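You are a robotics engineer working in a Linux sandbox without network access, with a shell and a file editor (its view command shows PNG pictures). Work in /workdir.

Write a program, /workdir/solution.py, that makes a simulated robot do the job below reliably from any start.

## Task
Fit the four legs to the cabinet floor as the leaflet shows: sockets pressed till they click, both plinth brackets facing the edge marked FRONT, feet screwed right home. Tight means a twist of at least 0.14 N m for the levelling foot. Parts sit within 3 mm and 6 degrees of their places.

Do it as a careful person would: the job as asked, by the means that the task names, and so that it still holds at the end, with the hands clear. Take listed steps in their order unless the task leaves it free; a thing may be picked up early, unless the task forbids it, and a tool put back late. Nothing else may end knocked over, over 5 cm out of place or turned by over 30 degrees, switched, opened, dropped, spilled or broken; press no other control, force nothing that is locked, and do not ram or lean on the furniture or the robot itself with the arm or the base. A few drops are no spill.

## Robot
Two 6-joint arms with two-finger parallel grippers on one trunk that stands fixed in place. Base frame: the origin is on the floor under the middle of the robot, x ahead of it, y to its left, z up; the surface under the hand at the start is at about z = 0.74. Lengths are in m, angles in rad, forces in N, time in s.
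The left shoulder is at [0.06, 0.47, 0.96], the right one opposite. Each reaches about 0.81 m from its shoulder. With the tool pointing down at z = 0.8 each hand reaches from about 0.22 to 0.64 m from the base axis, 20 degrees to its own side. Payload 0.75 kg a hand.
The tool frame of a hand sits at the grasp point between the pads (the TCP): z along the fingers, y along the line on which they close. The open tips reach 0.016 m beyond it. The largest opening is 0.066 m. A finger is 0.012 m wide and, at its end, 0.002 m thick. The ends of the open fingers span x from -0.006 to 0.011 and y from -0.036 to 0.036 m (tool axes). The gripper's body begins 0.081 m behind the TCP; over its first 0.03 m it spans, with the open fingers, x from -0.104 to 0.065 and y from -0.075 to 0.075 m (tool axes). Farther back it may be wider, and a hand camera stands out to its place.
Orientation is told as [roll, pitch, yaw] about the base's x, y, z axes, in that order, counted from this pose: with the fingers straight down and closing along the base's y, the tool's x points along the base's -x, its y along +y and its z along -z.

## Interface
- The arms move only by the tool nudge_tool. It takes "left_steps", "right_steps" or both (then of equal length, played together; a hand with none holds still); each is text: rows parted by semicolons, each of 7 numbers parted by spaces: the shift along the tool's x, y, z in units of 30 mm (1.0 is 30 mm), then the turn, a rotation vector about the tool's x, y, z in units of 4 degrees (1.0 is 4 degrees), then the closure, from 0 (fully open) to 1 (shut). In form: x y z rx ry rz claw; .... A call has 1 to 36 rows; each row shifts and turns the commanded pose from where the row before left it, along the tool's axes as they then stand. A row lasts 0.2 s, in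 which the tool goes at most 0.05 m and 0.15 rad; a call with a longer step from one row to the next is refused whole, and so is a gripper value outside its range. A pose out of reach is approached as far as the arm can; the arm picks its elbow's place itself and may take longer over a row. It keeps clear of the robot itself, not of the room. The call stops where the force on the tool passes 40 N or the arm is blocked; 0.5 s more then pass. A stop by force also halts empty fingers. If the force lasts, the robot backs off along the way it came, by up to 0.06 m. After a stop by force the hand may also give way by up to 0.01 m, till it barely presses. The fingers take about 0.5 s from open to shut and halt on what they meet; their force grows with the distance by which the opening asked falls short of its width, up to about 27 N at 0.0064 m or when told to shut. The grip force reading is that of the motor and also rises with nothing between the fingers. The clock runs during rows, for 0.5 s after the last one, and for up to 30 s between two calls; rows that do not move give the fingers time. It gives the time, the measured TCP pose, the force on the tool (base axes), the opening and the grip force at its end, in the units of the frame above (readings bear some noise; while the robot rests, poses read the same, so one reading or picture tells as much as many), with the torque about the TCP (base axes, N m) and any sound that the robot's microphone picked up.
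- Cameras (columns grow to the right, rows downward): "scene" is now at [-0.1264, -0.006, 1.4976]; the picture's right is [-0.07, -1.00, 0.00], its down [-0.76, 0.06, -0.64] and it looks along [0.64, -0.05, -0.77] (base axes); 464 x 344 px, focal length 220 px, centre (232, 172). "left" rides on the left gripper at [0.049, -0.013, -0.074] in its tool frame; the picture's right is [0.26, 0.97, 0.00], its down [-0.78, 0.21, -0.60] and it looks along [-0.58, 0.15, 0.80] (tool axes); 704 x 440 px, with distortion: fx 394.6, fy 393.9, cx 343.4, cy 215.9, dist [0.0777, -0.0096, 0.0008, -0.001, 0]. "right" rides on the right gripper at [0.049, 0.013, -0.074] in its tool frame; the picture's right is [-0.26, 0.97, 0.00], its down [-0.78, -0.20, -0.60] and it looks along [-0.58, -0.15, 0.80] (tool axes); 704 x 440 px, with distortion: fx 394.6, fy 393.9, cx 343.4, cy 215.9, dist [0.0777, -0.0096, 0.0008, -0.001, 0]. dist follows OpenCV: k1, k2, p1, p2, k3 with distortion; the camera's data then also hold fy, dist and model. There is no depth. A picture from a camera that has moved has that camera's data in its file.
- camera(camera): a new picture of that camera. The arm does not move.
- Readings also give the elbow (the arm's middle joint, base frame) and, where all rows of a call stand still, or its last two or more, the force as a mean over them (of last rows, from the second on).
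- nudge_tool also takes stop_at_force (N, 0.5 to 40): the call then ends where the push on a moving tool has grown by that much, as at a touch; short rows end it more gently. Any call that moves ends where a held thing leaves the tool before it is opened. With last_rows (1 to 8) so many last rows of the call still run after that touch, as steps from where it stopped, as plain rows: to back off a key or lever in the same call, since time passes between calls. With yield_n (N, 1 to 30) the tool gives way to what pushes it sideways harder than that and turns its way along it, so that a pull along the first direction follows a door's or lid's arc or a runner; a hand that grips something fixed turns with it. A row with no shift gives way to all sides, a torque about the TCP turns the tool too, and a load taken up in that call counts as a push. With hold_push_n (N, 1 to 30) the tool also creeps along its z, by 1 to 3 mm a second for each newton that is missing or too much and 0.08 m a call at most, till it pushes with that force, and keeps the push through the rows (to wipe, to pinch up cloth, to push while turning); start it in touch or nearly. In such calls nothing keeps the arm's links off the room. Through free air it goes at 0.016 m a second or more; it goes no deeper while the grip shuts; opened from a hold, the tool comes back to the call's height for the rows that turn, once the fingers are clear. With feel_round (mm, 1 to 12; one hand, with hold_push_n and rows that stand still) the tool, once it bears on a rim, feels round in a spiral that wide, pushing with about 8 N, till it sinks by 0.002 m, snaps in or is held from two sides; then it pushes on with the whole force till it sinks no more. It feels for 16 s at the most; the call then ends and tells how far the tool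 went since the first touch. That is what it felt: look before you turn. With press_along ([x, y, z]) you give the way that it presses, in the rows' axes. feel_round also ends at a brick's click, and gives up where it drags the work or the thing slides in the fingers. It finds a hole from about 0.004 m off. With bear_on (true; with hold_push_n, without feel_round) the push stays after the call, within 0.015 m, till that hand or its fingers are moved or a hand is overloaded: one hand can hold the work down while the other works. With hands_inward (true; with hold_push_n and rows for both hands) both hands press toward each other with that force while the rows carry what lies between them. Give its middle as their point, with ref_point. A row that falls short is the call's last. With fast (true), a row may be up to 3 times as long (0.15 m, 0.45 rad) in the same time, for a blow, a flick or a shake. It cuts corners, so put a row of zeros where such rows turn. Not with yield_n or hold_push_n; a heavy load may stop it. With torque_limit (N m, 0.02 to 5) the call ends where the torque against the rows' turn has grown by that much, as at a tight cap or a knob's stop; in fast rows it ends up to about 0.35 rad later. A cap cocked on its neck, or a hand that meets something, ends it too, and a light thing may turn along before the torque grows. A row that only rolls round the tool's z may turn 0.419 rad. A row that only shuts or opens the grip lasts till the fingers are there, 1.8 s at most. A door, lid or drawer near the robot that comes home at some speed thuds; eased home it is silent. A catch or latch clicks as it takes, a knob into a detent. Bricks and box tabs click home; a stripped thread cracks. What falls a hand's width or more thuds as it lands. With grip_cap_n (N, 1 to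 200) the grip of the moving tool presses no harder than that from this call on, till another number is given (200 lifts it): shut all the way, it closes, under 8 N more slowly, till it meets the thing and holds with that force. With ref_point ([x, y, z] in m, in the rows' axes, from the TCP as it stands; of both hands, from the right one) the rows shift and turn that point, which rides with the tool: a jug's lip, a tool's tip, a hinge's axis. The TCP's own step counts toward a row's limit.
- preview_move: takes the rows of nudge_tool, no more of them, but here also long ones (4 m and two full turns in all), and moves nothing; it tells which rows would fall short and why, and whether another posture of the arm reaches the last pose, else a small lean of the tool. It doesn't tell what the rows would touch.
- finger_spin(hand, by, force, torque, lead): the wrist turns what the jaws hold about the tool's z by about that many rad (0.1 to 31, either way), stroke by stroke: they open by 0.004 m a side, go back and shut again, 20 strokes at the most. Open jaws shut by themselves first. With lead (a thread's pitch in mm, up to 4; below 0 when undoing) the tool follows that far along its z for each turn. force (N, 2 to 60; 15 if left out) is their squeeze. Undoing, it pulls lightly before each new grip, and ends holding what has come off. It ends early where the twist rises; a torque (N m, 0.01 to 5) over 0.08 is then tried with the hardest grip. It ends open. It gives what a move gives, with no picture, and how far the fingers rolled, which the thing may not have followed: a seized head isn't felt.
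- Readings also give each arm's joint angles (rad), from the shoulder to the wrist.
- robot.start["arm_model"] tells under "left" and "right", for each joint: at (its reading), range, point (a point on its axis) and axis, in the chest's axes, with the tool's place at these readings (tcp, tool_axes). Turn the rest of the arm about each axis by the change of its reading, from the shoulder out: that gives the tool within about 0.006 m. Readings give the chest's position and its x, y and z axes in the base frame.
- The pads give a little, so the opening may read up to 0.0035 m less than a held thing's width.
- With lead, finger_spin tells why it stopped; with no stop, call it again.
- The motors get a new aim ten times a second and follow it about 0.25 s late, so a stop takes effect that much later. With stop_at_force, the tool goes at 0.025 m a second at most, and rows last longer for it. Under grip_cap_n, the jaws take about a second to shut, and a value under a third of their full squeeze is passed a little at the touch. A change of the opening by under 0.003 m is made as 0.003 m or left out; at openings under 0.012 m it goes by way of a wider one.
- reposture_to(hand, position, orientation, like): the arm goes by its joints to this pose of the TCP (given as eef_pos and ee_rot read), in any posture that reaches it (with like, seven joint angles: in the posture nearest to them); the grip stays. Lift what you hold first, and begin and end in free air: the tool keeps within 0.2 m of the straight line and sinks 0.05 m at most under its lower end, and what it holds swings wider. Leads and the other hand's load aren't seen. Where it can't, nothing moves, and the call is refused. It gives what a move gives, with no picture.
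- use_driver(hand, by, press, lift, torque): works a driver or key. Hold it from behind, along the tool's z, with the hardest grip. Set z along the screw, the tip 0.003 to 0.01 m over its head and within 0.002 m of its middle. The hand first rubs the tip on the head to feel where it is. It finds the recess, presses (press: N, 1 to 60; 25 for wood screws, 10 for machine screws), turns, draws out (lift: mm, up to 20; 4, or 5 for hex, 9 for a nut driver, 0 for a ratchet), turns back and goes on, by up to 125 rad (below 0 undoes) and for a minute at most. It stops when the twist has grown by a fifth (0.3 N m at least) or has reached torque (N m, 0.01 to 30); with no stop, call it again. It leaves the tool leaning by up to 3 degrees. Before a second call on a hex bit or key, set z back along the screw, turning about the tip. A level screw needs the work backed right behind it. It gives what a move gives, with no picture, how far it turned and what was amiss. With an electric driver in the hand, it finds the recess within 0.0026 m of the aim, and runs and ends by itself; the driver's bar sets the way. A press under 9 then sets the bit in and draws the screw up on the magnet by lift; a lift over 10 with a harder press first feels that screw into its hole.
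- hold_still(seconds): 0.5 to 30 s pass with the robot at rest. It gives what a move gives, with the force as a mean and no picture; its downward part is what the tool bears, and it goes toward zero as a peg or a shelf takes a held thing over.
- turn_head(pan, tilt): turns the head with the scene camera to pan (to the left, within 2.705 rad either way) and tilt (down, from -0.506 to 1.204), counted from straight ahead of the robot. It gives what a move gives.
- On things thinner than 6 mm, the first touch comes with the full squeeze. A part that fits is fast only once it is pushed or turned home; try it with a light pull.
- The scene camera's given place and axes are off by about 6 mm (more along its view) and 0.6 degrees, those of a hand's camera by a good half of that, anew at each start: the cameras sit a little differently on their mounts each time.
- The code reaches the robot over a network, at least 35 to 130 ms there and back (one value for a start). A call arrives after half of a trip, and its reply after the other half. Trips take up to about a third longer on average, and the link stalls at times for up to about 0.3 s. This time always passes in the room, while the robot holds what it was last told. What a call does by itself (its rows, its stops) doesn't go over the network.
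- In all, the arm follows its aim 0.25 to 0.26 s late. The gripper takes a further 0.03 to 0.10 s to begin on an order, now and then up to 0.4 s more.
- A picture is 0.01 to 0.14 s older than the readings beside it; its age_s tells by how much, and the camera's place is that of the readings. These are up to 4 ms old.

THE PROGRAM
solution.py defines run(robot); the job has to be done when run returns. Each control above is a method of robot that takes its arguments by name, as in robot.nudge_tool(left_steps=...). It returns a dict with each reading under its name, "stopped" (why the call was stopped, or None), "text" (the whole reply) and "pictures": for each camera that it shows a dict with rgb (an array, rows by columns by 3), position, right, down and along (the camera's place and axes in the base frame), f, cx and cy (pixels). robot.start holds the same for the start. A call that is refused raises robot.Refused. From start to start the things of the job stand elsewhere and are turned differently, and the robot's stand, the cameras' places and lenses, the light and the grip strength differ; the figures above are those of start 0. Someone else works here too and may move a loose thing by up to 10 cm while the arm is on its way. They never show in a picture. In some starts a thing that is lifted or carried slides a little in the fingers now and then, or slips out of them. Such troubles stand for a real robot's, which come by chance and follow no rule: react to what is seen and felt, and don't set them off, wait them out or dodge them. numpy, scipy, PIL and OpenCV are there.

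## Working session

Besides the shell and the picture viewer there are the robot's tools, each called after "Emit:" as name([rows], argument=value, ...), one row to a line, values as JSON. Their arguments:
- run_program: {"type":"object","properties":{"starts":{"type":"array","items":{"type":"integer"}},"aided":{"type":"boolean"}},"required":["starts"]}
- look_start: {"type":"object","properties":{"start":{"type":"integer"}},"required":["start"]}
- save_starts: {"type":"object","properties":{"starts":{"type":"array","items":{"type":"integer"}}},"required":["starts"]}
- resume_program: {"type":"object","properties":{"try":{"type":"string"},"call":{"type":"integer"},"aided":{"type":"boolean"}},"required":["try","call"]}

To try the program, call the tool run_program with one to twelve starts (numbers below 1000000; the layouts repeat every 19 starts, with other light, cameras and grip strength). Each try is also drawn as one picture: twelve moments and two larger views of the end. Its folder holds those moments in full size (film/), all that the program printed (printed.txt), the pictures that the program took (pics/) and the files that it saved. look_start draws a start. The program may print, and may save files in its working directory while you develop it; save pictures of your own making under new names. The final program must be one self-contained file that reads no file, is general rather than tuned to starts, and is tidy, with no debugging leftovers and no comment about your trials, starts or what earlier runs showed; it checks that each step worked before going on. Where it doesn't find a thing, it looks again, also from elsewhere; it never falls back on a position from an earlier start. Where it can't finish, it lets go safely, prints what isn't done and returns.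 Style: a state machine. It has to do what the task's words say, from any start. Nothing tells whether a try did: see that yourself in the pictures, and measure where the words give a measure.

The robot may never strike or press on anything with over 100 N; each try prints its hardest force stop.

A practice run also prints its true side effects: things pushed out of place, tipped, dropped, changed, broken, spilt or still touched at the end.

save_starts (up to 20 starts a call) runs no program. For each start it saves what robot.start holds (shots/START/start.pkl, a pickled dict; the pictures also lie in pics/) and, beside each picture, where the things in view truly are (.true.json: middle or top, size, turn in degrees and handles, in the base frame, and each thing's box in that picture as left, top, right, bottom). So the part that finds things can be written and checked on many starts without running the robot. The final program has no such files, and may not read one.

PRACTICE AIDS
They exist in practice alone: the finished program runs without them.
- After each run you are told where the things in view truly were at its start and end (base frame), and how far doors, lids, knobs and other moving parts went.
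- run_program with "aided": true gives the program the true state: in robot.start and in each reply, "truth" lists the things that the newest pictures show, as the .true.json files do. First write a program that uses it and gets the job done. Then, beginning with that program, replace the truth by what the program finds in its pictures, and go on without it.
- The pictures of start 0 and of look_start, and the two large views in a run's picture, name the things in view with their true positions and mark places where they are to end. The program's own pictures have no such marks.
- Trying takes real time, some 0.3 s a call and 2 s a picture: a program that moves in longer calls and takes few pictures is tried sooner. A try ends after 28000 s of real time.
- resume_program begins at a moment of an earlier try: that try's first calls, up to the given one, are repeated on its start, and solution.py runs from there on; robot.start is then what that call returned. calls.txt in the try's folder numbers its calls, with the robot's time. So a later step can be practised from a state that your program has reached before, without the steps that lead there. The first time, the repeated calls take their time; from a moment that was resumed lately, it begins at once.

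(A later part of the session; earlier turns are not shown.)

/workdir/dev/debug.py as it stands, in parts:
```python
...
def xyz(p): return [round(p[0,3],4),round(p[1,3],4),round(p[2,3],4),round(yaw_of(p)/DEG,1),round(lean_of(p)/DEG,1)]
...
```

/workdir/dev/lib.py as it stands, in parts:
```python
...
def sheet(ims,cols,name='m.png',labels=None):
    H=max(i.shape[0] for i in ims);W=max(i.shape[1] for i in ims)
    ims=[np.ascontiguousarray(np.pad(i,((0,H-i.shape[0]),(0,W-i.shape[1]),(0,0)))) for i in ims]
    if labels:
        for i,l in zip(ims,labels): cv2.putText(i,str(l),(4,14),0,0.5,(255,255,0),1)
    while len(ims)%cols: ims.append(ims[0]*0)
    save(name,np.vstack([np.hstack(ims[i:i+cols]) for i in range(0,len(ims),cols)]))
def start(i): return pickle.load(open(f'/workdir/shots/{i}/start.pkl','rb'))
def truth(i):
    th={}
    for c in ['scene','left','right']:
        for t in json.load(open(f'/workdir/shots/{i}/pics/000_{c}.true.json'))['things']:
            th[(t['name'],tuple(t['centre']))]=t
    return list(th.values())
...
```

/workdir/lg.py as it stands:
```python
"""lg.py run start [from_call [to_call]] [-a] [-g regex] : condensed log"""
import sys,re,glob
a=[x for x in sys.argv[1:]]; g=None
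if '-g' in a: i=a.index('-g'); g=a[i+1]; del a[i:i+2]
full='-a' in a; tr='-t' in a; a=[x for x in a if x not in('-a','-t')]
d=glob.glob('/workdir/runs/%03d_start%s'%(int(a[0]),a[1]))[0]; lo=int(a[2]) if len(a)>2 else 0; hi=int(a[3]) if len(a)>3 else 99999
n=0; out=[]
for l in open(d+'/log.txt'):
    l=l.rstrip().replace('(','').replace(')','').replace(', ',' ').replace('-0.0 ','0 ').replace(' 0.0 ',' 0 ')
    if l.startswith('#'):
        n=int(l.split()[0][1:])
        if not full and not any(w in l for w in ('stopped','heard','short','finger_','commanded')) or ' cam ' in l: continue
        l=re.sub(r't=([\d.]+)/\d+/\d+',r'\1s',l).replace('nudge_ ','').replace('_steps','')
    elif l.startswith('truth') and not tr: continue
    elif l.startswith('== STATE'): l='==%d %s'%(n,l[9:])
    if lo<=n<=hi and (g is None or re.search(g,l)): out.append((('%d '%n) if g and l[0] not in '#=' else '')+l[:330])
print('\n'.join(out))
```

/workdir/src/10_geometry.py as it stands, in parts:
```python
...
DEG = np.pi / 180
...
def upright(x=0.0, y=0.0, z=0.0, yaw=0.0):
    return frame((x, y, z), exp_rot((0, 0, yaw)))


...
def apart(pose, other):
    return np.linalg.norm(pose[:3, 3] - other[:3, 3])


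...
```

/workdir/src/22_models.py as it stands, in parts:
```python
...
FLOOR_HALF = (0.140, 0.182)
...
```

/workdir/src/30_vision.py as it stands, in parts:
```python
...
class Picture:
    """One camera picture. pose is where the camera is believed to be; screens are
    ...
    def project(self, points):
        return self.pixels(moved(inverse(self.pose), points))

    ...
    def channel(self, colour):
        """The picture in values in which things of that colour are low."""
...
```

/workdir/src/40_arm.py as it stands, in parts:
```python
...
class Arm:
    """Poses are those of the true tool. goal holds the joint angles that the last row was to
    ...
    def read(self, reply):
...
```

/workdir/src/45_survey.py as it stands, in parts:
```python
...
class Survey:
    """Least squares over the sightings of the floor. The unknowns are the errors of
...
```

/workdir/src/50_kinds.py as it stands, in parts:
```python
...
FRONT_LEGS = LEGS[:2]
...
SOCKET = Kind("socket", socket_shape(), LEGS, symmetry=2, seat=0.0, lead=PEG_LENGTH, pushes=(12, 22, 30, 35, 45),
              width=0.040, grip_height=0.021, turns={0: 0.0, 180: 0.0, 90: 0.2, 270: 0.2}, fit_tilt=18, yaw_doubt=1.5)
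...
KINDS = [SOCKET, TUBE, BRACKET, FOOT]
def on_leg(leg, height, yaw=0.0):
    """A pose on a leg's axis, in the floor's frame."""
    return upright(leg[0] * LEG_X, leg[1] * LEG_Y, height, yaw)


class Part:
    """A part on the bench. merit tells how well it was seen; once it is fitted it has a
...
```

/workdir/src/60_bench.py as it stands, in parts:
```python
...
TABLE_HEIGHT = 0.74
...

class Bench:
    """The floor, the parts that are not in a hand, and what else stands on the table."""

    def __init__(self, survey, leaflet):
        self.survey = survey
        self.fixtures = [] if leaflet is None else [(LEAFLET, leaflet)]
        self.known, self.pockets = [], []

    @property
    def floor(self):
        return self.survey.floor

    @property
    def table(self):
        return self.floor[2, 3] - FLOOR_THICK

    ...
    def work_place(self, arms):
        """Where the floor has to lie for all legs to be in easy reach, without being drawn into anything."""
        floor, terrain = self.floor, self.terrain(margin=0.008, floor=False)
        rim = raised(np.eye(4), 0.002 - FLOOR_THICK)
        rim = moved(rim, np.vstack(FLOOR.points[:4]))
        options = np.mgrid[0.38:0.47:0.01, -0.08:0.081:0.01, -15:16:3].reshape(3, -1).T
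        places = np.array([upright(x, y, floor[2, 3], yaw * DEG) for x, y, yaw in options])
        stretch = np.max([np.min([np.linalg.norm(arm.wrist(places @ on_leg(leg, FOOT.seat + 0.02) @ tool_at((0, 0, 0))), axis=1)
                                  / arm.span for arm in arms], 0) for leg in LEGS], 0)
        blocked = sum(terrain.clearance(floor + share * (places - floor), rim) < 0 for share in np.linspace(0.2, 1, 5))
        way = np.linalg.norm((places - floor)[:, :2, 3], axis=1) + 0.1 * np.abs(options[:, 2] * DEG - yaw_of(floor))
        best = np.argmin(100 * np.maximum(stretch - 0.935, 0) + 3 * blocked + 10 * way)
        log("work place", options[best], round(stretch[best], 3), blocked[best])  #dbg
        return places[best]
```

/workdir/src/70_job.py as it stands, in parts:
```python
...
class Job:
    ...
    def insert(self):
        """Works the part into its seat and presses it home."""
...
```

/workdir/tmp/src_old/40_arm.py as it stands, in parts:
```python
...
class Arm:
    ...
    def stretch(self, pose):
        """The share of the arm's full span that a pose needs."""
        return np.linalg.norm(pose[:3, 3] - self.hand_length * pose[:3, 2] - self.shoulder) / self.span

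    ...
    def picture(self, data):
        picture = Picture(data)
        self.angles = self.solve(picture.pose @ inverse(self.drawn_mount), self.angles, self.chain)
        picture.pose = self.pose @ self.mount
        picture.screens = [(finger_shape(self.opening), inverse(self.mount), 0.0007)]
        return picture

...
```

```bash
cd /workdir && python3 lg.py 033 0 469 508 -a | cut -c1-200 | grep -v "^line_up" | head -70; python3 lg.py 033 5 418 434 -a -t| cut -c1-200; ls runs/033_start0 | grep -E "v(48|50)"
```

```text
#469 821.9s right=12 [0.517 -0.1597 0.9151] [-4.2 -3.1 -1.2] 0.0517
==469 insert foot right 1 -1
#470 822.8s right=2 [0.5181 -0.1589 0.9091] [1.3 -0.5 0.3] 0.0517
#471 823.7s right=2 [0.516 -0.1603 0.902] [2.6 1.2 0.2] 0.0517
#472 824.7s right=2 [0.515 -0.1609 0.9013] [-0.5 -0.5 0.7] 0.0517
#473 825.6s right=2 [0.5157 -0.1604 0.8978] [-0.7 -1.4 0.9] 0.0517
#474 826.6s right=2 [0.5162 -0.1601 0.893] [1.3 0.3 0.2] 0.0517
#475 829.5s right=12 [0.513 -0.1629 0.885] [1.7 1.8 -1.8] 0.0517
height [-2.6 -2.2 -9.9 0.1 1.1 0.2] [ 1.7  1.8 -1.8] 2
#476 830.7s right=3 [0.5131 -0.1626 0.8802] [3.7 3.0 3.6] 0.0517
#477 831.8s right=3 [0.5127 -0.1626 0.8802] [2.3 0.5 3.8] 0.0517
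height [-0.1 0.6 1.2 0.3 -0.5 0.2] [2.3 0.5 3.8] 2
#478 833.0s right=3 [0.5126 -0.1626 0.8803] [0.0 0.2 1.7] 0.0517
#479 834.1s right=2 [0.5122 -0.1625 0.8802] [0.8 -0.1 -0.4] 0.0656
#480 835.3s right=3 [0.5088 -0.164 0.9003] [0.0 0.3 -2.1] 0.0656
==480 choose foot right 1 -1
==480 tighten foot right 1 -1
#481 836.4s right=3 [0.5046 -0.1686 0.9103] [-3.9 -2.9 -0.9] 0.0656
sight right 0.99 29 [0.8 -0.1 -0.1 0 0.0 0.1]
SETBACK the floor is not where it was
#483 839.7s right=13 [0.2864 -0.3524 0.9863] [2.4 0.7 1.1] 0.0656
scene [0.64 0.38 0.36] [0.3972 -0.0354 0.7569 8.7 2.3]
#485 843.0s right=12 [0.1954 -0.1414 0.9948] [-0.1 -3.3 -0.4] 0.0656
sight right 0.97 230 [7.9 5.8 0.3 0 0 -0.9]
#487 845.6s right=9 [0.2588 -0.1365 0.9329] [0.3 1.2 0.6] 0.0656
sight right 1.0 196 [-0.6 -0.2 -0.3 0 0 0.0]
#489 848.8s right=12 [0.5047 -0.1683 0.9023] [-4.5 -3.3 -0.7] 0.0656
sight right 0.99 30 [0.5 -0.1 -0.1 0 0.0 0.1]
SETBACK the floor is not where it was
#491 852.1s right=13 [0.2854 -0.3537 0.9874] [3.2 1.7 0.4] 0.0656
scene [0.64 0.38 0.36] [0.3972 -0.0354 0.7568 8.7 2.3]
#493 855.3s right=12 [0.196 -0.1419 0.9945] [-1.0 -3.4 -0.5] 0.0656
sight right 0.97 230 [7.5 5.9 0.3 0 0 -0.9]
#495 858.4s right=11 [0.2588 -0.1334 0.9342] [0.2 0.2 1.1] 0.0656
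sight right 1.0 198 [-0.1 -0.1 -0.4 0 0 0.0]
#497 861.6s right=12 [0.5009 -0.1745 0.9011] [-4.1 -4.0 -0.8] 0.0656
sight right 1.0 31 [0.4 0.1 0 0 0.0 0.0]
SETBACK the floor is not where it was
#499 864.9s right=13 [0.2899 -0.3505 0.9863] [2.1 1.7 0.9] 0.0656
scene [0.64 0.38 0.36] [0.3974 -0.0353 0.7567 8.7 2.3]
#501 868.1s right=12 [0.1951 -0.141 0.9936] [-1.3 -3.7 -1.3] 0.0656
sight right 0.98 229 [7.5 5.6 0.2 0 0 -0.9]
#503 870.8s right=9 [0.2605 -0.1346 0.9303] [0.3 -1.2 -0.5] 0.0656
sight right 1.0 195 [-0.2 0.2 -0.2 -0.1 0 0.0]
hold foot 0.8 122 [-0.5 0.8 1.3 0 -0.2 -0.0]
#505 874.5s right=14 [0.5062 -0.1535 0.8823] [-10.9 -5.1 8.7] 0.0651
close_on [0.7 10.5 -21.5 -0.2 0 -0.2]
#506 875.4s right=2 [0.5065 -0.1536 0.8824] [-9.5 -4.5 9.1] 0.0651
#507 876.8s right=4 [0.5095 -0.1607 0.9202] [-0.9 -0.2 -1.6] 0.0656
SETBACK a foot is not in its tube
==507 take_stock foot right 1 -1
#508 879.9s right=13 [0.4545 -0.2039 0.9662] [4.0 2.7 -0.1] 0.0656
#418 641.8s right=12 [0.3342 -0.1576 0.8933] [1.2 0.5 -0.5] 0.0502
height [0.3 -1.8 -0.9 -0.1 0.2 0.2] [ 1.2  0.5 -0.5] 2
#419 644.8s right=12 [0.335 -0.1582 0.8905] [0.5 0.4 0.1] 0.0502
height [1.1 -2.5 -3.7 0 0.5 0.2] [0.5 0.4 0.1] 2
#420 647.8s right=12 [0.3337 -0.1584 0.8861] [-1.1 -1.4 -0.7] 0.0502
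height [-0.3 -2.7 -8.1 -0.1 0.8 0.1] [-1.1 -1.4 -0.7] 2
#421 648.9s right=3 [0.3355 -0.156 0.8818] [0.1 0.9 1.0] 0.0502
#422 650.1s right=3 [0.3344 -0.1568 0.8792] [-0.3 1.7 0.9] 0.0502
height [0.6 1.8 1.0 -0.4 -0.4 0.3] [-0.3  1.7  0.9] 2
#423 651.2s right=3 [0.3342 -0.1569 0.8791] [-2.3 1.1 -2.3] 0.0502
#424 652.4s right=2 [0.3349 -0.1573 0.879] [1.3 1.0 0.6] 0.0659
#425 653.6s right=3 [0.3339 -0.1581 0.9064] [0.2 0.9 -2.2] 0.0659
==425 choose foot right -1 -1
truth ['g foot' 0.334 -0.157 0.854 33.0 0 'g foot' 0.476 -0.391 0.767 -2.0 0 'g foot' 0.551 -0.394 0.767 -2.0 0 'g foot' 0.626 -0.397 0.767 -2.0 0]
==425 tighten foot right -1 -1
truth ['g foot' 0.334 -0.157 0.854 33.0 0 'g foot' 0.476 -0.391 0.767 -2.0 0 'g foot' 0.551 -0.394 0.767 -2.0 0 'g foot' 0.626 -0.397 0.767 -2.0 0]
#426 654.5s right=2 [0.3255 -0.1653 0.9127] [2.3 1.2 -1.0] 0.0659
sight right 1.0 153 [0 0.1 0.1 -0.2 0 0.1]
hold foot 0.74 112 [-0.7 -0.1 0.9 0 -0.1 -0.0]
#428 656.0s right=3 [0.3314 -0.1579 0.8727] [-1.0 -0.9 1.5] 0.0659
#429 656.9s right=2 [0.3323 -0.1577 0.8679] [0.8 -0.3 1.0] 0.0659
line_up 0 [0.4 0.6 1.1] 0.06
#430 657.9s right=2 [0.3319 -0.1578 0.8619] [0.2 0.2 1.5] 0.0659
line_up 1 [-0.1  0.5  0.1] 0.1
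close_on [-0.3 0.4 -0.1 0 0 0.1]
#431 659.5s right=2 [0.3318 -0.158 0.8613] [-0.2 0.2 6.0] 0.0465
#432 660.7s right=2 [0.3319 -0.1578 0.8609] [0.2 0.4 1.1] 0.0655
#433 662.0s right=4 [0.3294 -0.1602 0.9108] [1.1 0.2 -1.4] 0.0655
SETBACK a foot is not in its tube
==433 take_stock foot right -1 -1
truth ['g foot' 0.334 -0.157 0.854 33.0 0 'g foot' 0.476 -0.391 0.767 -2.0 0 'g foot' 0.551 -0.394 0.767 -2.0 0 'g foot' 0.626 -0.397 0.767 -2.0 0]
#434 665.7s right=15 [0.2703 -0.2021 0.9661] [2.4 2.1 -0.6] 0.0655
v482_floor.jpg
v486_floor.jpg
v488_floor.jpg
v502_floor.jpg
v504_floor.jpg
v504_hold.jpg
v509_stock.jpg
```

```bash
cd /workdir && python3 lg.py 033 0 128 196 -t | cut -c1-210 | grep -v "^line_up"; python3 lg.py 033 0 448 455 -a | cut -c1-120 | grep "^#"; python3 lg.py 033 3 395 402 -a | cut -c1-120| grep "^#"
```

```text
==130 choose None right -1 -1
truth []
chosen socket left 0.9 [0.3879 0.341 0.751 4.0 0.0] tilt 0
==130 pick socket left -1 -1
truth ['socket' 0.344 -0.161 0.768 183.0 1 'socket' 0.391 0.342 0.76 4.0 0 'socket' 0.329 0.109 0.768 3.0 0 'socket' 0.508 0.352 0.76 26.0 0]
confirm socket 0.8 198 [0.4 -0.1 -1.4 0.2 -0.2 0.1]
close_on [-0.6 -0.3 0.4 0 -0.1 0.0]
==140 carry socket left -1 -1
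truth ['socket' 0.344 -0.161 0.768 183.0 1 'socket' 0.388 0.343 0.773 4.0 0 'socket' 0.329 0.109 0.768 3.0 0 'socket' 0.508 0.352 0.76 26.0 0]
place 0.8 1 1 [0.085 0.135 0 0.0 0.0]
lookout 6.5 0 0.089
#141 209.7s left=13 [0.398 0.291 0.8085] [-2.8 1.4 0.4] 0 stopped in row 4 left hand: the held thing left the tool; the commanded pose is now the measured one
==141 recover socket left 1 1
truth ['socket' 0.344 -0.161 0.768 183.0 1 'socket' 0.384 0.345 0.76 11.0 0 'socket' 0.329 0.109 0.768 3.0 0 'socket' 0.508 0.352 0.76 26.0 0]
SETBACK a socket slipped out
==142 take_stock socket left 1 1
truth ['socket' 0.344 -0.161 0.768 183.0 1 'socket' 0.384 0.345 0.76 11.0 0 'socket' 0.329 0.109 0.768 3.0 0 'socket' 0.508 0.352 0.76 26.0 0]
stock socket False 0.87 255 [0.3821 0.3438 0.7504 11.1 0.0]
rack yaw 21.9 24
==144 choose socket left 1 1
truth ['socket' 0.344 -0.161 0.768 183.0 1 'socket' 0.384 0.345 0.76 11.0 0 'socket' 0.329 0.109 0.768 3.0 0 'socket' 0.508 0.352 0.76 26.0 0]
chosen socket left 0.9 [0.3821 0.3438 0.7504 11.1 0.0] tilt 0
==144 pick socket left 1 1
truth ['socket' 0.344 -0.161 0.768 183.0 1 'socket' 0.384 0.345 0.76 11.0 0 'socket' 0.329 0.109 0.768 3.0 0 'socket' 0.508 0.352 0.76 26.0 0]
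confirm socket 0.04 7 [-20.3 -29.4 -0.1 0 0 -0.4]
SETBACK a socket is not where it was
==146 take_stock socket left 1 1
truth ['socket' 0.344 -0.161 0.768 183.0 1 'socket' 0.389 0.267 0.76 10.0 0 'socket' 0.329 0.109 0.768 3.0 0 'socket' 0.508 0.352 0.76 26.0 0]
rack yaw 21.9 24
stock socket False 0.94 264 [0.3867 0.2664 0.7504 9.6 0.0]
rack yaw 21.9 24
==150 choose socket left 1 1
truth ['socket' 0.344 -0.161 0.768 183.0 1 'socket' 0.389 0.267 0.76 10.0 0 'socket' 0.329 0.109 0.768 3.0 0 'socket' 0.508 0.352 0.76 26.0 0]
chosen socket left 0.9 [0.3867 0.2664 0.7504 9.6 0.0] tilt 0
==150 pick socket left 1 1
truth ['socket' 0.344 -0.161 0.768 183.0 1 'socket' 0.389 0.267 0.76 10.0 0 'socket' 0.329 0.109 0.768 3.0 0 'socket' 0.508 0.352 0.76 26.0 0]
confirm socket 0.81 200 [-0.6 0.1 -0.7 0.4 -0.2 0.3]
close_on [0.4 -0.2 0.9 -0.3 0.3 -0.1]
==159 carry socket left 1 1
truth ['socket' 0.344 -0.161 0.768 183.0 1 'socket' 0.389 0.267 0.773 10.0 0 'socket' 0.329 0.109 0.768 3.0 0 'socket' 0.508 0.352 0.76 26.0 0]
place 0.8 1 1 [0.085 0.135 0 0.0 0.0]
lookout 6.5 0 0.089
held socket 0.78 144 [-0.2 0 -0.7 -0.2 0.1 0.0] 0.0389
sight left 1.0 74 [-1.3 0.4 0.1 -0.1 0.1 -0.2]
==162 insert socket left 1 1
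truth ['socket' 0.344 -0.161 0.768 183.0 1 'socket' 0.501 0.121 0.8 4.0 0 'socket' 0.329 0.109 0.768 3.0 0 'socket' 0.508 0.352 0.76 26.0 0]
height [0 0.9 -2.9 -0.2 0.2 -0.2] [ 4.7 -3.  -1.7] 1
height [0.2 1.2 -4.3 -0.2 0.2 -0.2] [ 3.7 -4.6 -0.1] 1
height [0.1 -0.1 3.4 0.2 0 0.0] [ 0.4 -2.  11.1] 1
#176 257.5s left=3 [0.5008 0.1195 0.7876] [5.0 -5.2 20.4] 0.0389 heard: snap
height [0 0.1 -1.3 0.2 -0.1 0.1] [ 5.  -5.2 20.4] 2
==179 choose socket left 1 1
truth ['socket' 0.344 -0.161 0.768 183.0 1 'socket' 0.498 0.119 0.768 3.0 0 'socket' 0.328 0.109 0.768 3.0 0 'socket' 0.508 0.352 0.76 26.0 0]
chosen socket left 4.7 [0.5062 0.3514 0.751 26.3 0.0] tilt 0
==179 pick socket left 1 1
truth ['socket' 0.344 -0.161 0.768 183.0 1 'socket' 0.498 0.119 0.768 3.0 0 'socket' 0.328 0.109 0.768 3.0 0 'socket' 0.508 0.352 0.76 26.0 0]
confirm socket 0.88 206 [-1.2 -0.7 -1.8 0.1 -0.1 -0.0]
close_on [-0.4 0.6 1.1 -0.1 0.1 0.1]
==188 carry socket left 1 1
truth ['socket' 0.344 -0.161 0.768 183.0 1 'socket' 0.498 0.119 0.768 3.0 0 'socket' 0.328 0.109 0.768 3.0 0 'socket' 0.508 0.352 0.761 27.0 0]
place 4.6 None [-0.1 0.035 0.011 -90.0 0.0]
lookout 4.9 0 0.127
held socket 0.3 67 [-0.1 0.5 -9.8 0.4 -2.8 0.4] 0.0389
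held socket 0.77 147 [0.8 0.5 -16.1 0.7 -0.9 0.5] 0.0389
sight left 0.15 24 [-5.0 7.5 -1.7 0 -0.1 0.3]
SETBACK the floor is not where it was
scene [0.74 0.4 0.36] [0.4029 -0.0339 0.7549 9.4 1.6]
sight left 0.92 151 [9.2 1.1 0.5 0 0 -1.3]
sight left 0.98 159 [-0.2 0.2 -0.3 0.1 0.1 -0.0]
lookout 4.7 0 0.122
#449 672.2s right=3 [0.3434 -0.1833 0.8728] [0.0 0.1 0.1] 0.066
#450 673.1s right=2 [0.3441 -0.1829 0.8672] [1.3 0.5 0.8] 0.066
#451 674.1s right=2 [0.3445 -0.1835 0.8602] [0.5 0.3 1.0] 0.066
#452 675.7s right=2 [0.3448 -0.1836 0.8601] [-0.3 0.2 3.7] 0.048
#453 739.2s finger hand=right by=31 force=15 torque=0.25 lead=3.0 [0.3438 -0.1836 0.8562] [2.3 1.3 -0.3] 0.066 fingers r
#454 785.7s finger hand=right by=31 force=15 torque=0.25 lead=3.0 [0.3453 -0.1815 0.8551] [0.0 -0.1 0.3] 0.0656 fingers 
#455 797.7s finger hand=right by=31 force=15 torque=0.25 lead=3.0 [0.3439 -0.1815 0.855] [-0.1 1.2 -0.8] 0.066 fingers r
#396 608.5s right=3 [0.3551 -0.1977 0.8696] [0.2 -0.5 1.0] 0.066
#397 609.4s right=2 [0.3581 -0.1967 0.8668] [1.1 -0.4 1.3] 0.066
#398 610.4s right=2 [0.357 -0.196 0.8606] [0.3 -0.1 1.3] 0.066
#399 611.7s right=2 [0.3567 -0.1959 0.8601] [0.3 0.1 4.9] 0.048
#400 676.0s finger hand=right by=31 force=15 torque=0.25 lead=3.0 [0.3577 -0.1932 0.8563] [-0.5 -0.9 -0.5] 0.0654 finger
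#401 722.5s finger hand=right by=31 force=15 torque=0.25 lead=3.0 [0.3565 -0.1956 0.8532] [-0.3 0.9 0.4] 0.066 fingers r
#402 735.2s finger hand=right by=31 force=15 torque=0.25 lead=3.0 [0.3562 -0.1954 0.8532] [1.3 0.3 -0.6] 0.0657 fingers 
```

```bash
cd /workdir && for s in 0 3 5; do python3 lg.py 033 $s -g "^==.*insert|height|heard" | cut -c1-150 | awk '/^==/{p=($3=="tube"||$3=="bracket"); if(p) printf "\n%s %s %s %s: ", $1,$3,$5,$6; next} p{ gsub(/[\[\]]/," "); if ($2=="height") printf "(%s,%s,%s|%s|F%s) ",$3,$4,$5,$8,$11; else printf "HEARD "}'; done; echo; grep -h heard runs/033_start*/log.txt | sed 's/.*heard/heard/' | sort | uniq -c
```

```text
==243 tube -1 -1: (-2.0,-2.6,-0.8|0.1|F-0.8) (-1.3,-1.2,-2.2|0.1|F1.) (-1.1,-0.8,-2.7|-3.2|F3.4) (-1.2,-0.4,-3.2|3.5|F2.6) (-1.4,0.2,-3.9|-6.7|F4.7) (-3.8,-1.7,-8.3|7.2|F0.8) (1.5,1.0,-0.6|0.1|F6.9) 
==273 tube 1 -1: (-1.3,-0.5,-2.7|0.2|F1.9) (-3.2,-0.7,-8.8|-0.1|F-2.2) (-0.1,-0.2,-1.5|0.4|F13.2) 
==296 tube -1 1: (-1.0,-0.8,-2.8|-0.2|F1.) (-0.4,0,-8.3|-0.4|F-0.4) (0.0,0.3,-1.0|-0.2|F12.6) 
==340 tube 1 1: (-1.9,0.4,-7.3|0.5|F-1.7) (0.7,-0.5,-0.8|0.3|F13.9) 
==364 bracket -1 1: (-4.3,2.3,-6.8|-0.0|F0.1) (-3.2,2.1,-14.2|0.2|F-0.8) (2.0,-1.9,2.1|0.0|F4.1) (1.7,-1.3,-0.6|-0.1|F7.7) 
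==408 bracket -1 -1: (-2.3,-2.0,-3.4|-0.0|F-0.1) (-4.1,-3.5,-7.4|-0.1|F1.1) (-2.7,-3.6,-12.3|-0.1|F0.5) (0.8,2.4,1.2|0.1|F2.2) 
==208 tube -1 -1: (-1.9,-2.6,-2.7|-0.1|F0.4) (-1.7,-2.0,-6.7|-0.2|F1.1) (-1.4,-2.2,-10.9|-2.9|F2.9) (0.6,0.5,-1.0|0.2|F14.9) 
==232 tube 1 -1: (-1.8,-2.1,-7.9|-0.1|F-0.5) (1.0,0.7,-1.1|-0.2|F14.3) 
==254 tube -1 1: (-1.7,-3.9,-8.9|-0.3|F0.1) (0.8,1.3,-0.4|-0.2|F11.9) 
==294 tube 1 1: (0.2,0.3,-4.2|-0.3|F-0.2) (-1.4,1.9,-12.9|-0.2|F-2.2) (1.4,-1.0,-1.0|-0.1|F15.4) 
==316 bracket -1 1: (-1.1,-0.6,-1.7|-0.2|F3.1) (-1.9,0.9,-8.4|-0.3|F-1.) (2.1,-1.1,1.2|-0.5|F5.8) 
==356 bracket -1 -1: (-1.0,-2.7,-2.9|0.0|F0.1) (-2.4,-3.2,-7.6|-0.0|F0.1) (-3.1,-3.8,-12.3|-0.0|F-0.2) (1.7,2.4,0.7|-0.1|F3.1) 
==202 tube -1 -1: (-1.3,-1.6,-2.0|-0.2|F-0.8) (-0.8,-1.0,-3.2|-0.2|F2.9) (-1.1,-0.1,-2.9|-3.8|F0.9) (-0.1,0,-4.1|3.1|F4.3) (-1.5,-1.1,-7.0|-6.3|F3.3) (-3.4,-0.8,-11.2|6.2|F1.6) (0.7,0.8,-1.3|-0.5|F6.8) 
==230 tube 1 -1: (-1.0,0.4,-4.2|-0.3|F1.1) (-2.2,-0.3,-9.0|-0.2|F1.1) (1.2,0.8,-0.9|-0.0|F14.4) 
==271 tube -1 1: (-1.2,0.6,-3.2|0.3|F-0.6) (-0.5,0.4,-6.5|0.4|F-1.2) (-1.1,0.3,-9.7|-2.8|F-2.2) (-0.2,0.1,-0.5|0.4|F9.4) 
==318 tube 1 1: (-1.0,0.3,-3.2|-0.1|F-1.) (0.3,-0.7,-6.2|-0.1|F-2.3) (-0.4,-0.7,-7.1|-2.4|F1.7) (-0.7,-0.1,-9.9|2.7|F-0.8) (0.6,-0.1,-0.7|-0.1|F8.4) 
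==347 bracket -1 1: (-3.3,2.8,-7.4|-0.1|F0.1) (-2.3,2.5,-15.7|-0.3|F-1.3) (1.4,-2.1,0.5|-0.2|F2.7) 
==386 bracket -1 -1: (-2.0,-2.2,-4.3|0.3|F0.1) (-3.9,-3.3,-10.0|0.1|F0.5) (2.1,2.3,1.7|0.4|F2.7) 
     12 heard: snap
```

View /workdir/runs/033_start3/film.png

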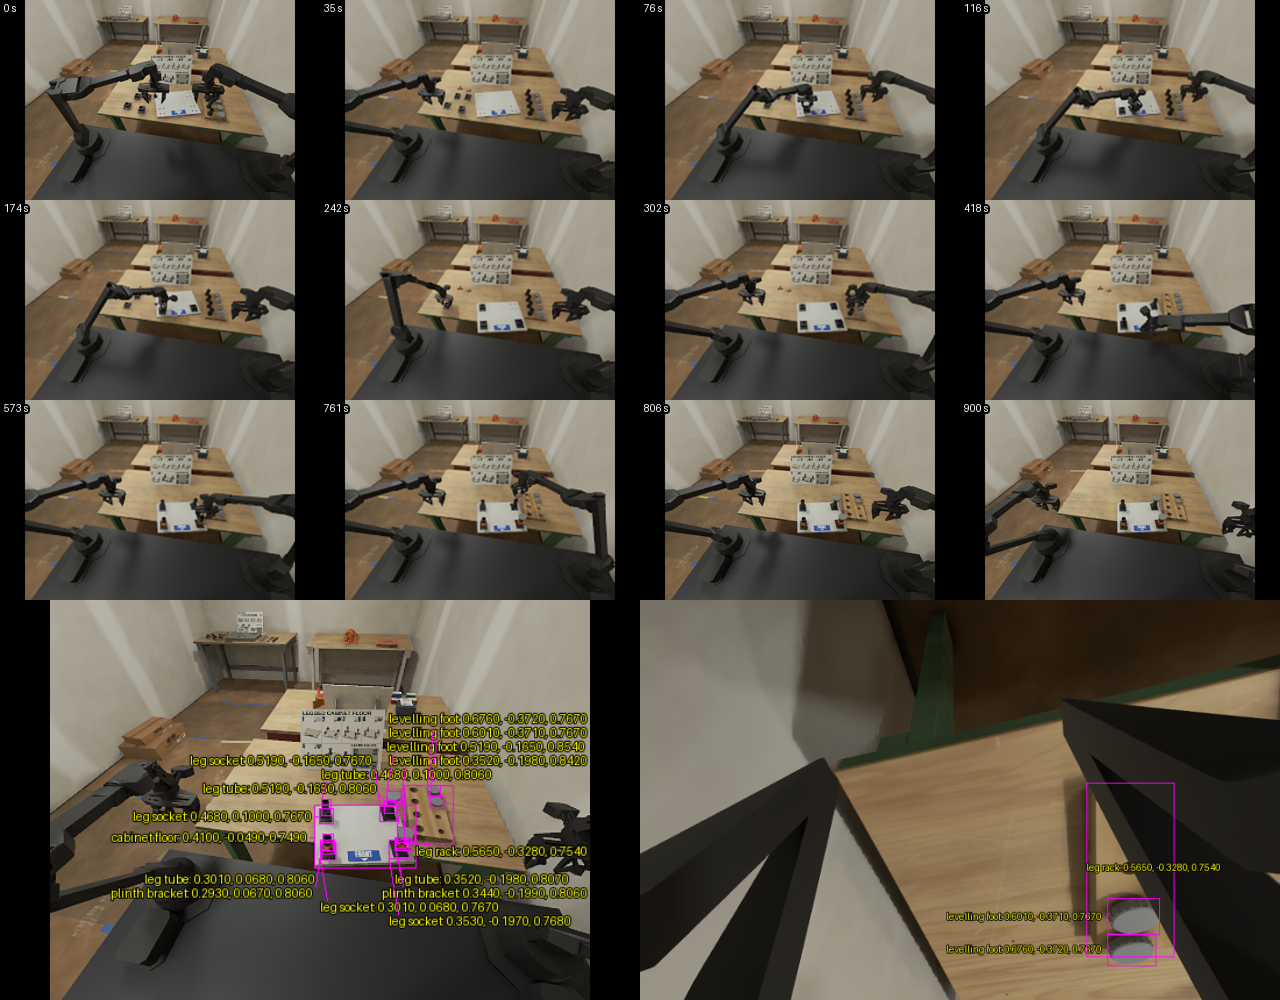

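```bash
cd /workdir && for s in 0 5; do python3 lg.py 033 $s 195 300 -t -g "^==.* tube|^truth..'g tube|held tube|rack yaw|chosen tube|close_on" | cut -c1-190 | grep -v "^==.*choose" | head -12; echo; done
```

```text
212 close_on [1.2 -0.1 0.8 -0.1 0.3 0.2]
233 chosen tube right 0.1 [0.5406 -0.3481 0.77 21.9 0.0] tilt 0
==233 pick tube right 1 -1
233 truth ['g tube' 0.407 -0.402 0.788 22.0 0 'g tube' 0.477 -0.374 0.788 22.0 0 'g tube' 0.546 -0.346 0.788 22.0 0 'g tube' 0.616 -0.318 0.788 22.0 0]
235 rack yaw 21.9 2
238 close_on [1.6 0.7 2.0 -0.2 0.3 -0.1]
==240 carry tube right 1 -1
240 truth ['g tube' 0.407 -0.402 0.788 22.0 0 'g tube' 0.477 -0.374 0.788 22.0 0 'g tube' 0.544 -0.346 0.827 22.0 0 'g tube' 0.616 -0.318 0.788 22.0 0]
242 held tube 0.75 175 [0.5 -0.1 -1.8 -0.1 -0.1 0.4] 0.0308
==243 insert tube right -1 -1
243 truth ['g tube' 0.407 -0.402 0.788 22.0 0 'g tube' 0.477 -0.374 0.788 22.0 0 'g tube' 0.347 -0.191 0.846 8.0 1 'g tube' 0.616 -0.318 0.788 22.0 0]
262 truth ['g tube' 0.407 -0.402 0.788 22.0 0 'g tube' 0.477 -0.374 0.788 22.0 0 'g tube' 0.35 -0.187 0.807 9.0 1 'g tube' 0.616 -0.318 0.788 22.0 0]

197 close_on [-0.9 0.2 -0.3 0.1 -0.3 -0.1]
==199 carry tube right 1 -1
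199 truth ['g tube' 0.402 -0.305 0.828 -2.0 0 'g tube' 0.48 -0.307 0.788 -2.0 0 'g tube' 0.555 -0.31 0.788 -2.0 0 'g tube' 0.63 -0.313 0.788 -2.0 0]
201 held tube 0.73 175 [0.7 -0.1 -1.0 -0.3 -0.2 -0.2] 0.03
==202 insert tube right -1 -1
202 truth ['g tube' 0.336 -0.158 0.853 3.0 0 'g tube' 0.48 -0.307 0.788 -2.0 0 'g tube' 0.555 -0.31 0.788 -2.0 0 'g tube' 0.63 -0.313 0.788 -2.0 0]
220 truth ['g tube' 0.334 -0.157 0.806 2.0 0 'g tube' 0.48 -0.307 0.788 -2.0 0 'g tube' 0.555 -0.31 0.788 -2.0 0 'g tube' 0.63 -0.313 0.788 -2.0 0]
220 chosen tube right 0.5 [0.4788 -0.3112 0.7693 -2.4 0.0] tilt 0
==220 pick tube right -1 -1
220 truth ['g tube' 0.334 -0.157 0.806 2.0 0 'g tube' 0.48 -0.307 0.788 -2.0 0 'g tube' 0.555 -0.31 0.788 -2.0 0 'g tube' 0.63 -0.313 0.788 -2.0 0]
222 rack yaw -2.4 8
225 close_on [-1.7 0.2 -1.2 0.1 -0.3 -0.2]
```

```bash
cd /workdir && cat dev/lib.py | head -50; cat tmp/t3.py | head -40; ls shots/0 shots/0/pics
```

```text
import glob, os, sys, pickle, json, time
import numpy as np, cv2
from scipy.spatial import ConvexHull
from scipy.spatial.transform import Rotation
from scipy.optimize import least_squares
np.set_printoptions(precision=4,suppress=True,linewidth=170)
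for _f in sorted(glob.glob('/workdir/src/[0-9]*.py')):
    exec(compile(open(_f).read(),_f,'exec'),globals())
    if _f.endswith('10_geometry.py'): exec(open('/workdir/dev/debug.py').read(),globals())
def save(n,rgb): cv2.imwrite('/workdir/tmp/'+n,np.ascontiguousarray(rgb[...,::-1]))
def readpose(r,h): return frame(r[h+'_eef_pos'],Rotation.from_euler('xyz',r[h+'_ee_rot']).as_matrix()@TOOL_DOWN)
def draw(pic,items,scale=1,gamma=0.6,flip=True):
    im=(255*(pic.rgb/255.)**gamma).astype(np.uint8)
    im=cv2.resize(im,None,fx=scale,fy=scale,interpolation=cv2.INTER_CUBIC)
    for shape,pose,*col in items:
        o=Outline(pic,shape,pose)
        for p,s in zip(o.pixels,o.sides):
            q=(p+0.5)*scale-0.5
            cv2.circle(im,(int(q[0]*16),int(q[1]*16)),int(12*max(1,scale/2)),col[0] if col else ((255,0,0) if s else (0,255,255)),-1,cv2.LINE_AA,4)
    return np.ascontiguousarray(im[::-1,::-1]) if flip else im
def sheet(ims,cols,name='m.png',labels=None):
    H=max(i.shape[0] for i in ims);W=max(i.shape[1] for i in ims)
    ims=[np.ascontiguousarray(np.pad(i,((0,H-i.shape[0]),(0,W-i.shape[1]),(0,0)))) for i in ims]
    if labels:
        for i,l in zip(ims,labels): cv2.putText(i,str(l),(4,14),0,0.5,(255,255,0),1)
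    while len(ims)%cols: ims.append(ims[0]*0)
    save(name,np.vstack([np.hstack(ims[i:i+cols]) for i in range(0,len(ims),cols)]))
def start(i): return pickle.load(open(f'/workdir/shots/{i}/start.pkl','rb'))
def truth(i):
    th={}
    for c in ['scene','left','right']:
        for t in json.load(open(f'/workdir/shots/{i}/pics/000_{c}.true.json'))['things']:
            th[(t['name'],tuple(t['centre']))]=t
    return list(th.values())
def calibrate(build,params,free,views,sigma,iters=4,reach=3,pri=0.003):
    """views: list of [picture, pose]; fits the free params of build(params) with a pose per view."""
    params=dict(params); p0=dict(params)
    for it in range(iters):
        shape=build(**params); alt=[build(**{**params,k:params[k]+1e-5}) for k in free]
        H=np.eye(len(free))/pri**2; g=np.array([p0[k]-params[k] for k in free])/pri**2; rs=[]
        for v in views:
            pic=v[0]; f=refine(pic,shape,v[1],doubt_of(sigma),reaches=(5,3,2) if it==0 else (3,2)); v[1]=pose=f.pose
            o=Outline(pic,shape,pose)
            if len(o.points)<8: continue
            off,w=find_edges(pic,shape.colour,o,reach)
            px,J=pose_slopes(pic,pose,o.points,o.normals)
            eye=inverse(pose)[:3,3]
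            A=np.stack([np.sum((pic.pixels(moved(pose,a.samples(eye)[0][o.index]))-px)*o.normals,1)/1e-5 for a in alt],1)
            w=w/(1+(off/(0.5*reach))**2)**2
            Hjj=J.T@(J*w[:,None])+np.diag(sigma**-2.); Hja=J.T@(A*w[:,None])
import sys; sys.path.insert(0,'dev')
from lib import *
class R: pass
NM={'socket':'leg socket','tube':'leg tube','foot':'levelling foot','bracket':'plinth bracket'}
Z={'socket':0.751,'tube':0.770,'foot':0.774,'bracket':0.74}
for s in range(19):
    r=R(); r.start=start(s); arms=[Arm(r,'left'),Arm(r,'right')]; T=truth(s)
    tp=lambda t,z: upright(*t['centre'][:2],z,(t['yaw']+90)*DEG)
    F=tp([t for t in T if t['name']=='cabinet floor'][0],0.758)
    loose=[Part(k,tp(t,Z[k.name]),k.racked is not None) for k in KINDS for t in T if t['name']==NM[k.name]]
    pockets=[(POCKET,levelled(p.pose,0.74)) for p in loose if p.racked]
    fitted=[]; out=[]; t0=time.time()
    seat=lambda k,l: F@upright(l[0]*LEG_X,l[1]*LEG_Y,k.seat)
    def terr(skip): return Terrain(0.74,[(FLOOR,F)]+pockets+[(p.kind.shape,p.pose) for p in loose if p is not skip]+[(k.shape,seat(k,l)) for k,l in fitted],0.006)
    for k in KINDS:
        out.append(k.name[0].upper()+':')
        for n in range(len(k.legs)):
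            if k is SOCKET and n==2: F=upright(0.42,0,0.758,0)
            seats={l:seat(k,l) for l in k.legs if (k,l) not in fitted and (l[0]<0 or len(fitted)>=2)}
            ro=Routes(arms,terr(None),k,F,seats)
            opts=[(ro.take(p.pose,terr(p)),p) for p in loose if p.kind is k]
            (c,arm,g),p=min(opts,key=lambda o:o[0][0]+15*apart(o[1].pose,F))
            if not np.isfinite(c): out.append('FAIL'); loose.remove(p); continue
            txt='%.0f'%c
            for hop in range(4):
                c2,P,leg=ro.put(arm,g); txt+=arm.side[0].upper()+'%d'%round(np.arccos(-g[2,2])/DEG)
                if leg: break
                p.pose=P; c,arm,g=ro.take(P,terr(p))
            out.append(txt+'>%d'%LEGS.index(leg)); loose.remove(p); fitted.append((k,leg))
    print(s,'%.1fs'%(time.time()-t0),' '.join(out))
shots/0:
pics
start.pkl

shots/0/pics:
000_left.json
000_left.png
000_left.true.json
000_right.json
000_right.png
000_right.true.json
000_scene.json
000_scene.png
000_scene.true.json
```

```bash
cd /workdir && cat > tmp/t6.py <<'E'
import sys; sys.path.insert(0,'dev')
from lib import *
ims=[]
for s in range(19):
    pic=Picture(start(s)['pictures']['scene']); T=truth(s)
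    X,Y=np.meshgrid(np.arange(0.75,0.10,-0.004),np.arange(0.6,-0.6,-0.004),indexing='ij')
    px=pic.project(np.stack([X,Y,X*0+0.74],-1).reshape(-1,3)).reshape(*X.shape,2).astype(np.float32)
    im=cv2.remap(pic.rgb,px,None,cv2.INTER_LINEAR); im=(255*(im/255)**0.7).astype(np.uint8)
    for x in (0.2,0.3,0.4): im[int((0.75-x)/0.004),::4]=(255,0,0)
    ims.append(im)
sheet(ims,4,labels=range(19))
E
python3 tmp/t6.py
```

```text
(no output)
```

View /workdir/tmp/m.png

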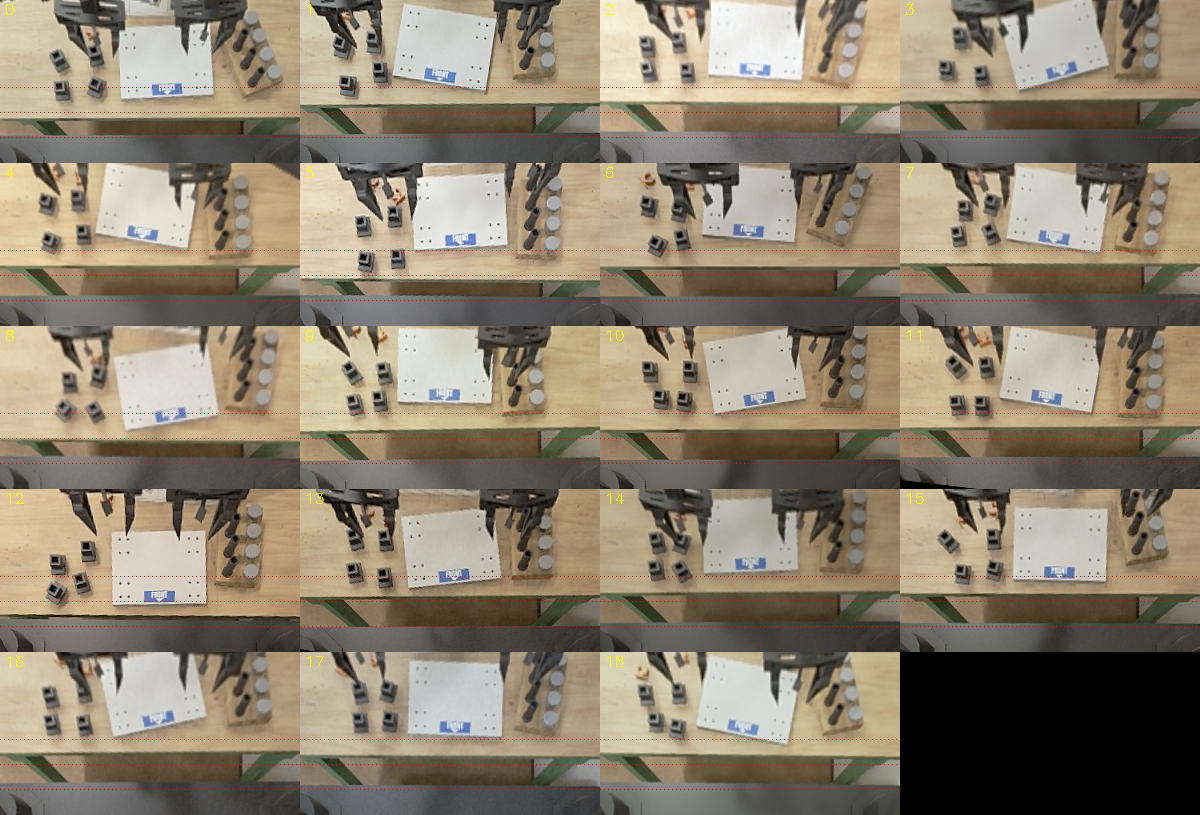

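```bash
cd /workdir && python3 - <<'E'
p='src/60_bench.py'; s=open(p).read()
s=s.replace('''class Bench:
    """The floor, the parts that are not in a hand, and what else stands on the table."""

    def __init__(self, survey, leaflet):
        self.survey = survey
''','''def find_table_edge(picture, floor):
    """How far ahead the table begins: where the picture darkens most, all the way across, before the floor."""
    xs = np.arange(0.18, floor[0, 3] - FLOOR_HALF[0], 0.002)
    points = np.stack(np.meshgrid(xs, np.arange(-0.5, 0.5, 0.01), TABLE_HEIGHT), -1)[:, :, 0]
    shades = cv2.remap(picture.channel("black")[0], np.float32(picture.project(points)), None, cv2.INTER_LINEAR)
    return xs[2 + np.median(shades[:, 4:] - shades[:, :-4], 0).argmax()]


class Bench:
    """The floor, the parts that are not in a hand, and what else stands on the table."""

    def __init__(self, survey, leaflet, edge):
        self.survey, self.edge = survey, edge
''')
s=s.replace('''        best = np.argmin(100 * np.maximum(stretch - 0.935, 0) + 3 * blocked + 10 * way)
        log("work place", options[best], round(stretch[best], 3), blocked[best])  #dbg
''','''        overhang = self.edge - np.min([(places @ on_leg(leg, 0))[:, 0, 3] for leg in FRONT_LEGS], 0)
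        best = np.argmin(100 * np.maximum(stretch - 0.935, 0) + 3 * blocked + 10 * way + 60 * np.maximum(overhang, 0))
        log("work place", options[best], round(stretch[best], 3), blocked[best], round(overhang[best], 3))  #dbg
''')
s=s.replace('"""Where the floor has to lie for all legs to be in easy reach, without being drawn into anything."""','"""Where the floor has to lie for all legs to be in easy reach and over the table, without being drawn into anything."""')
open(p,'w').write(s)
E
cat > tmp/t7.py <<'E'
import sys; sys.path.insert(0,'dev')
from lib import *
class R: pass
NM={'socket':'leg socket','tube':'leg tube','foot':'levelling foot','bracket':'plinth bracket'}
Z={'socket':0.751,'tube':0.770,'foot':0.774,'bracket':0.74}
log=lambda *a: print(*a,end=' ')
import lib; lib.log=log
for s in range(19):
    r=R(); r.start=start(s); arms=[Arm(r,'left'),Arm(r,'right')]; T=truth(s)
    tp=lambda t,z: upright(*t['centre'][:2],z,(t['yaw']+90)*DEG)
    F=tp([t for t in T if t['name']=='cabinet floor'][0],0.758)
    e=find_table_edge(Picture(r.start['pictures']['scene']),F)
    b=Bench(Survey(arms,F),None,e)
    b.known=[Part(k,tp(t,Z[k.name]),k.racked is not None) for k in KINDS for t in T if t['name']==NM[k.name]]
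    so=sorted([p for p in b.known if p.kind is SOCKET],key=lambda p:apart(p.pose,F))
    b.known=[p for p in b.known if p not in so[:2]]
    print(s,round(e,3),np.array(xyz(F))[[0,1,3]],end=' '); b.work_place(arms); print()
E
python3 tmp/t7.py
```

```text
0 0.28 [ 0.504 -0.067  3.   ] work place [ 0.41 -0.02  3.  ] 0.934 0 -0.038 
1 0.336 [  0.549   0.004 -10.   ] work place [0.42 0.   0.  ] 0.941 0 0.001 
2 0.34 [ 0.566 -0.025 -3.   ] work place [0.42 0.   0.  ] 0.941 0 0.005 
3 0.352 [ 0.55  -0.008 15.   ] work place [0.42 0.   0.  ] 0.941 0 0.017 
4 0.34 [  0.565   0.008 -10.   ] work place [0.42 0.   0.  ] 0.941 0 0.005 
5 0.286 [ 0.545 -0.039  3.   ] work place [ 0.41 -0.02  3.  ] 0.935 0 -0.032 
6 0.336 [ 0.581 -0.011 -5.   ] work place [0.42 0.   0.  ] 0.941 0 0.001 
7 0.35 [ 0.537 -0.022 -8.   ] work place [0.42 0.   0.  ] 0.941 0 0.015 
8 0.292 [ 0.486 -0.068 10.   ] work place [ 0.41 -0.05 12.  ] 0.935 0 -0.007 
9 0.336 [ 0.572  0.023 -2.   ] work place [0.41 0.01 0.  ] 0.938 0 0.011 
10 0.338 [ 0.56  -0.017  9.   ] work place [0.42 0.   0.  ] 0.941 0 0.003 
11 0.348 [  0.553   0.003 -10.   ] work place [0.42 0.   0.  ] 0.941 0 0.013 
12 0.246 [ 0.416 -0.03   1.   ] work place [ 0.41 -0.03  6.  ] 0.932 0 -0.065 
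13 0.322 [ 0.521 -0.013  6.   ] work place [0.41 0.   0.  ] 0.928 0 -0.003 
14 0.338 [ 0.549 -0.006  2.   ] work place [0.42 0.   0.  ] 0.941 0 0.003 
15 0.332 [ 0.523 -0.035 -1.   ] work place [0.41 0.   0.  ] 0.928 0 0.007 
16 0.35 [ 0.563 -0.007 12.   ] work place [0.42 0.   0.  ] 0.941 0 0.015 
17 0.336 [ 0.549 -0.035 -2.   ] work place [0.42 0.   0.  ] 0.941 0 0.001 
18 0.338 [  0.544  -0.004 -11.   ] work place [0.42 0.   0.  ] 0.941 0 0.003 
```

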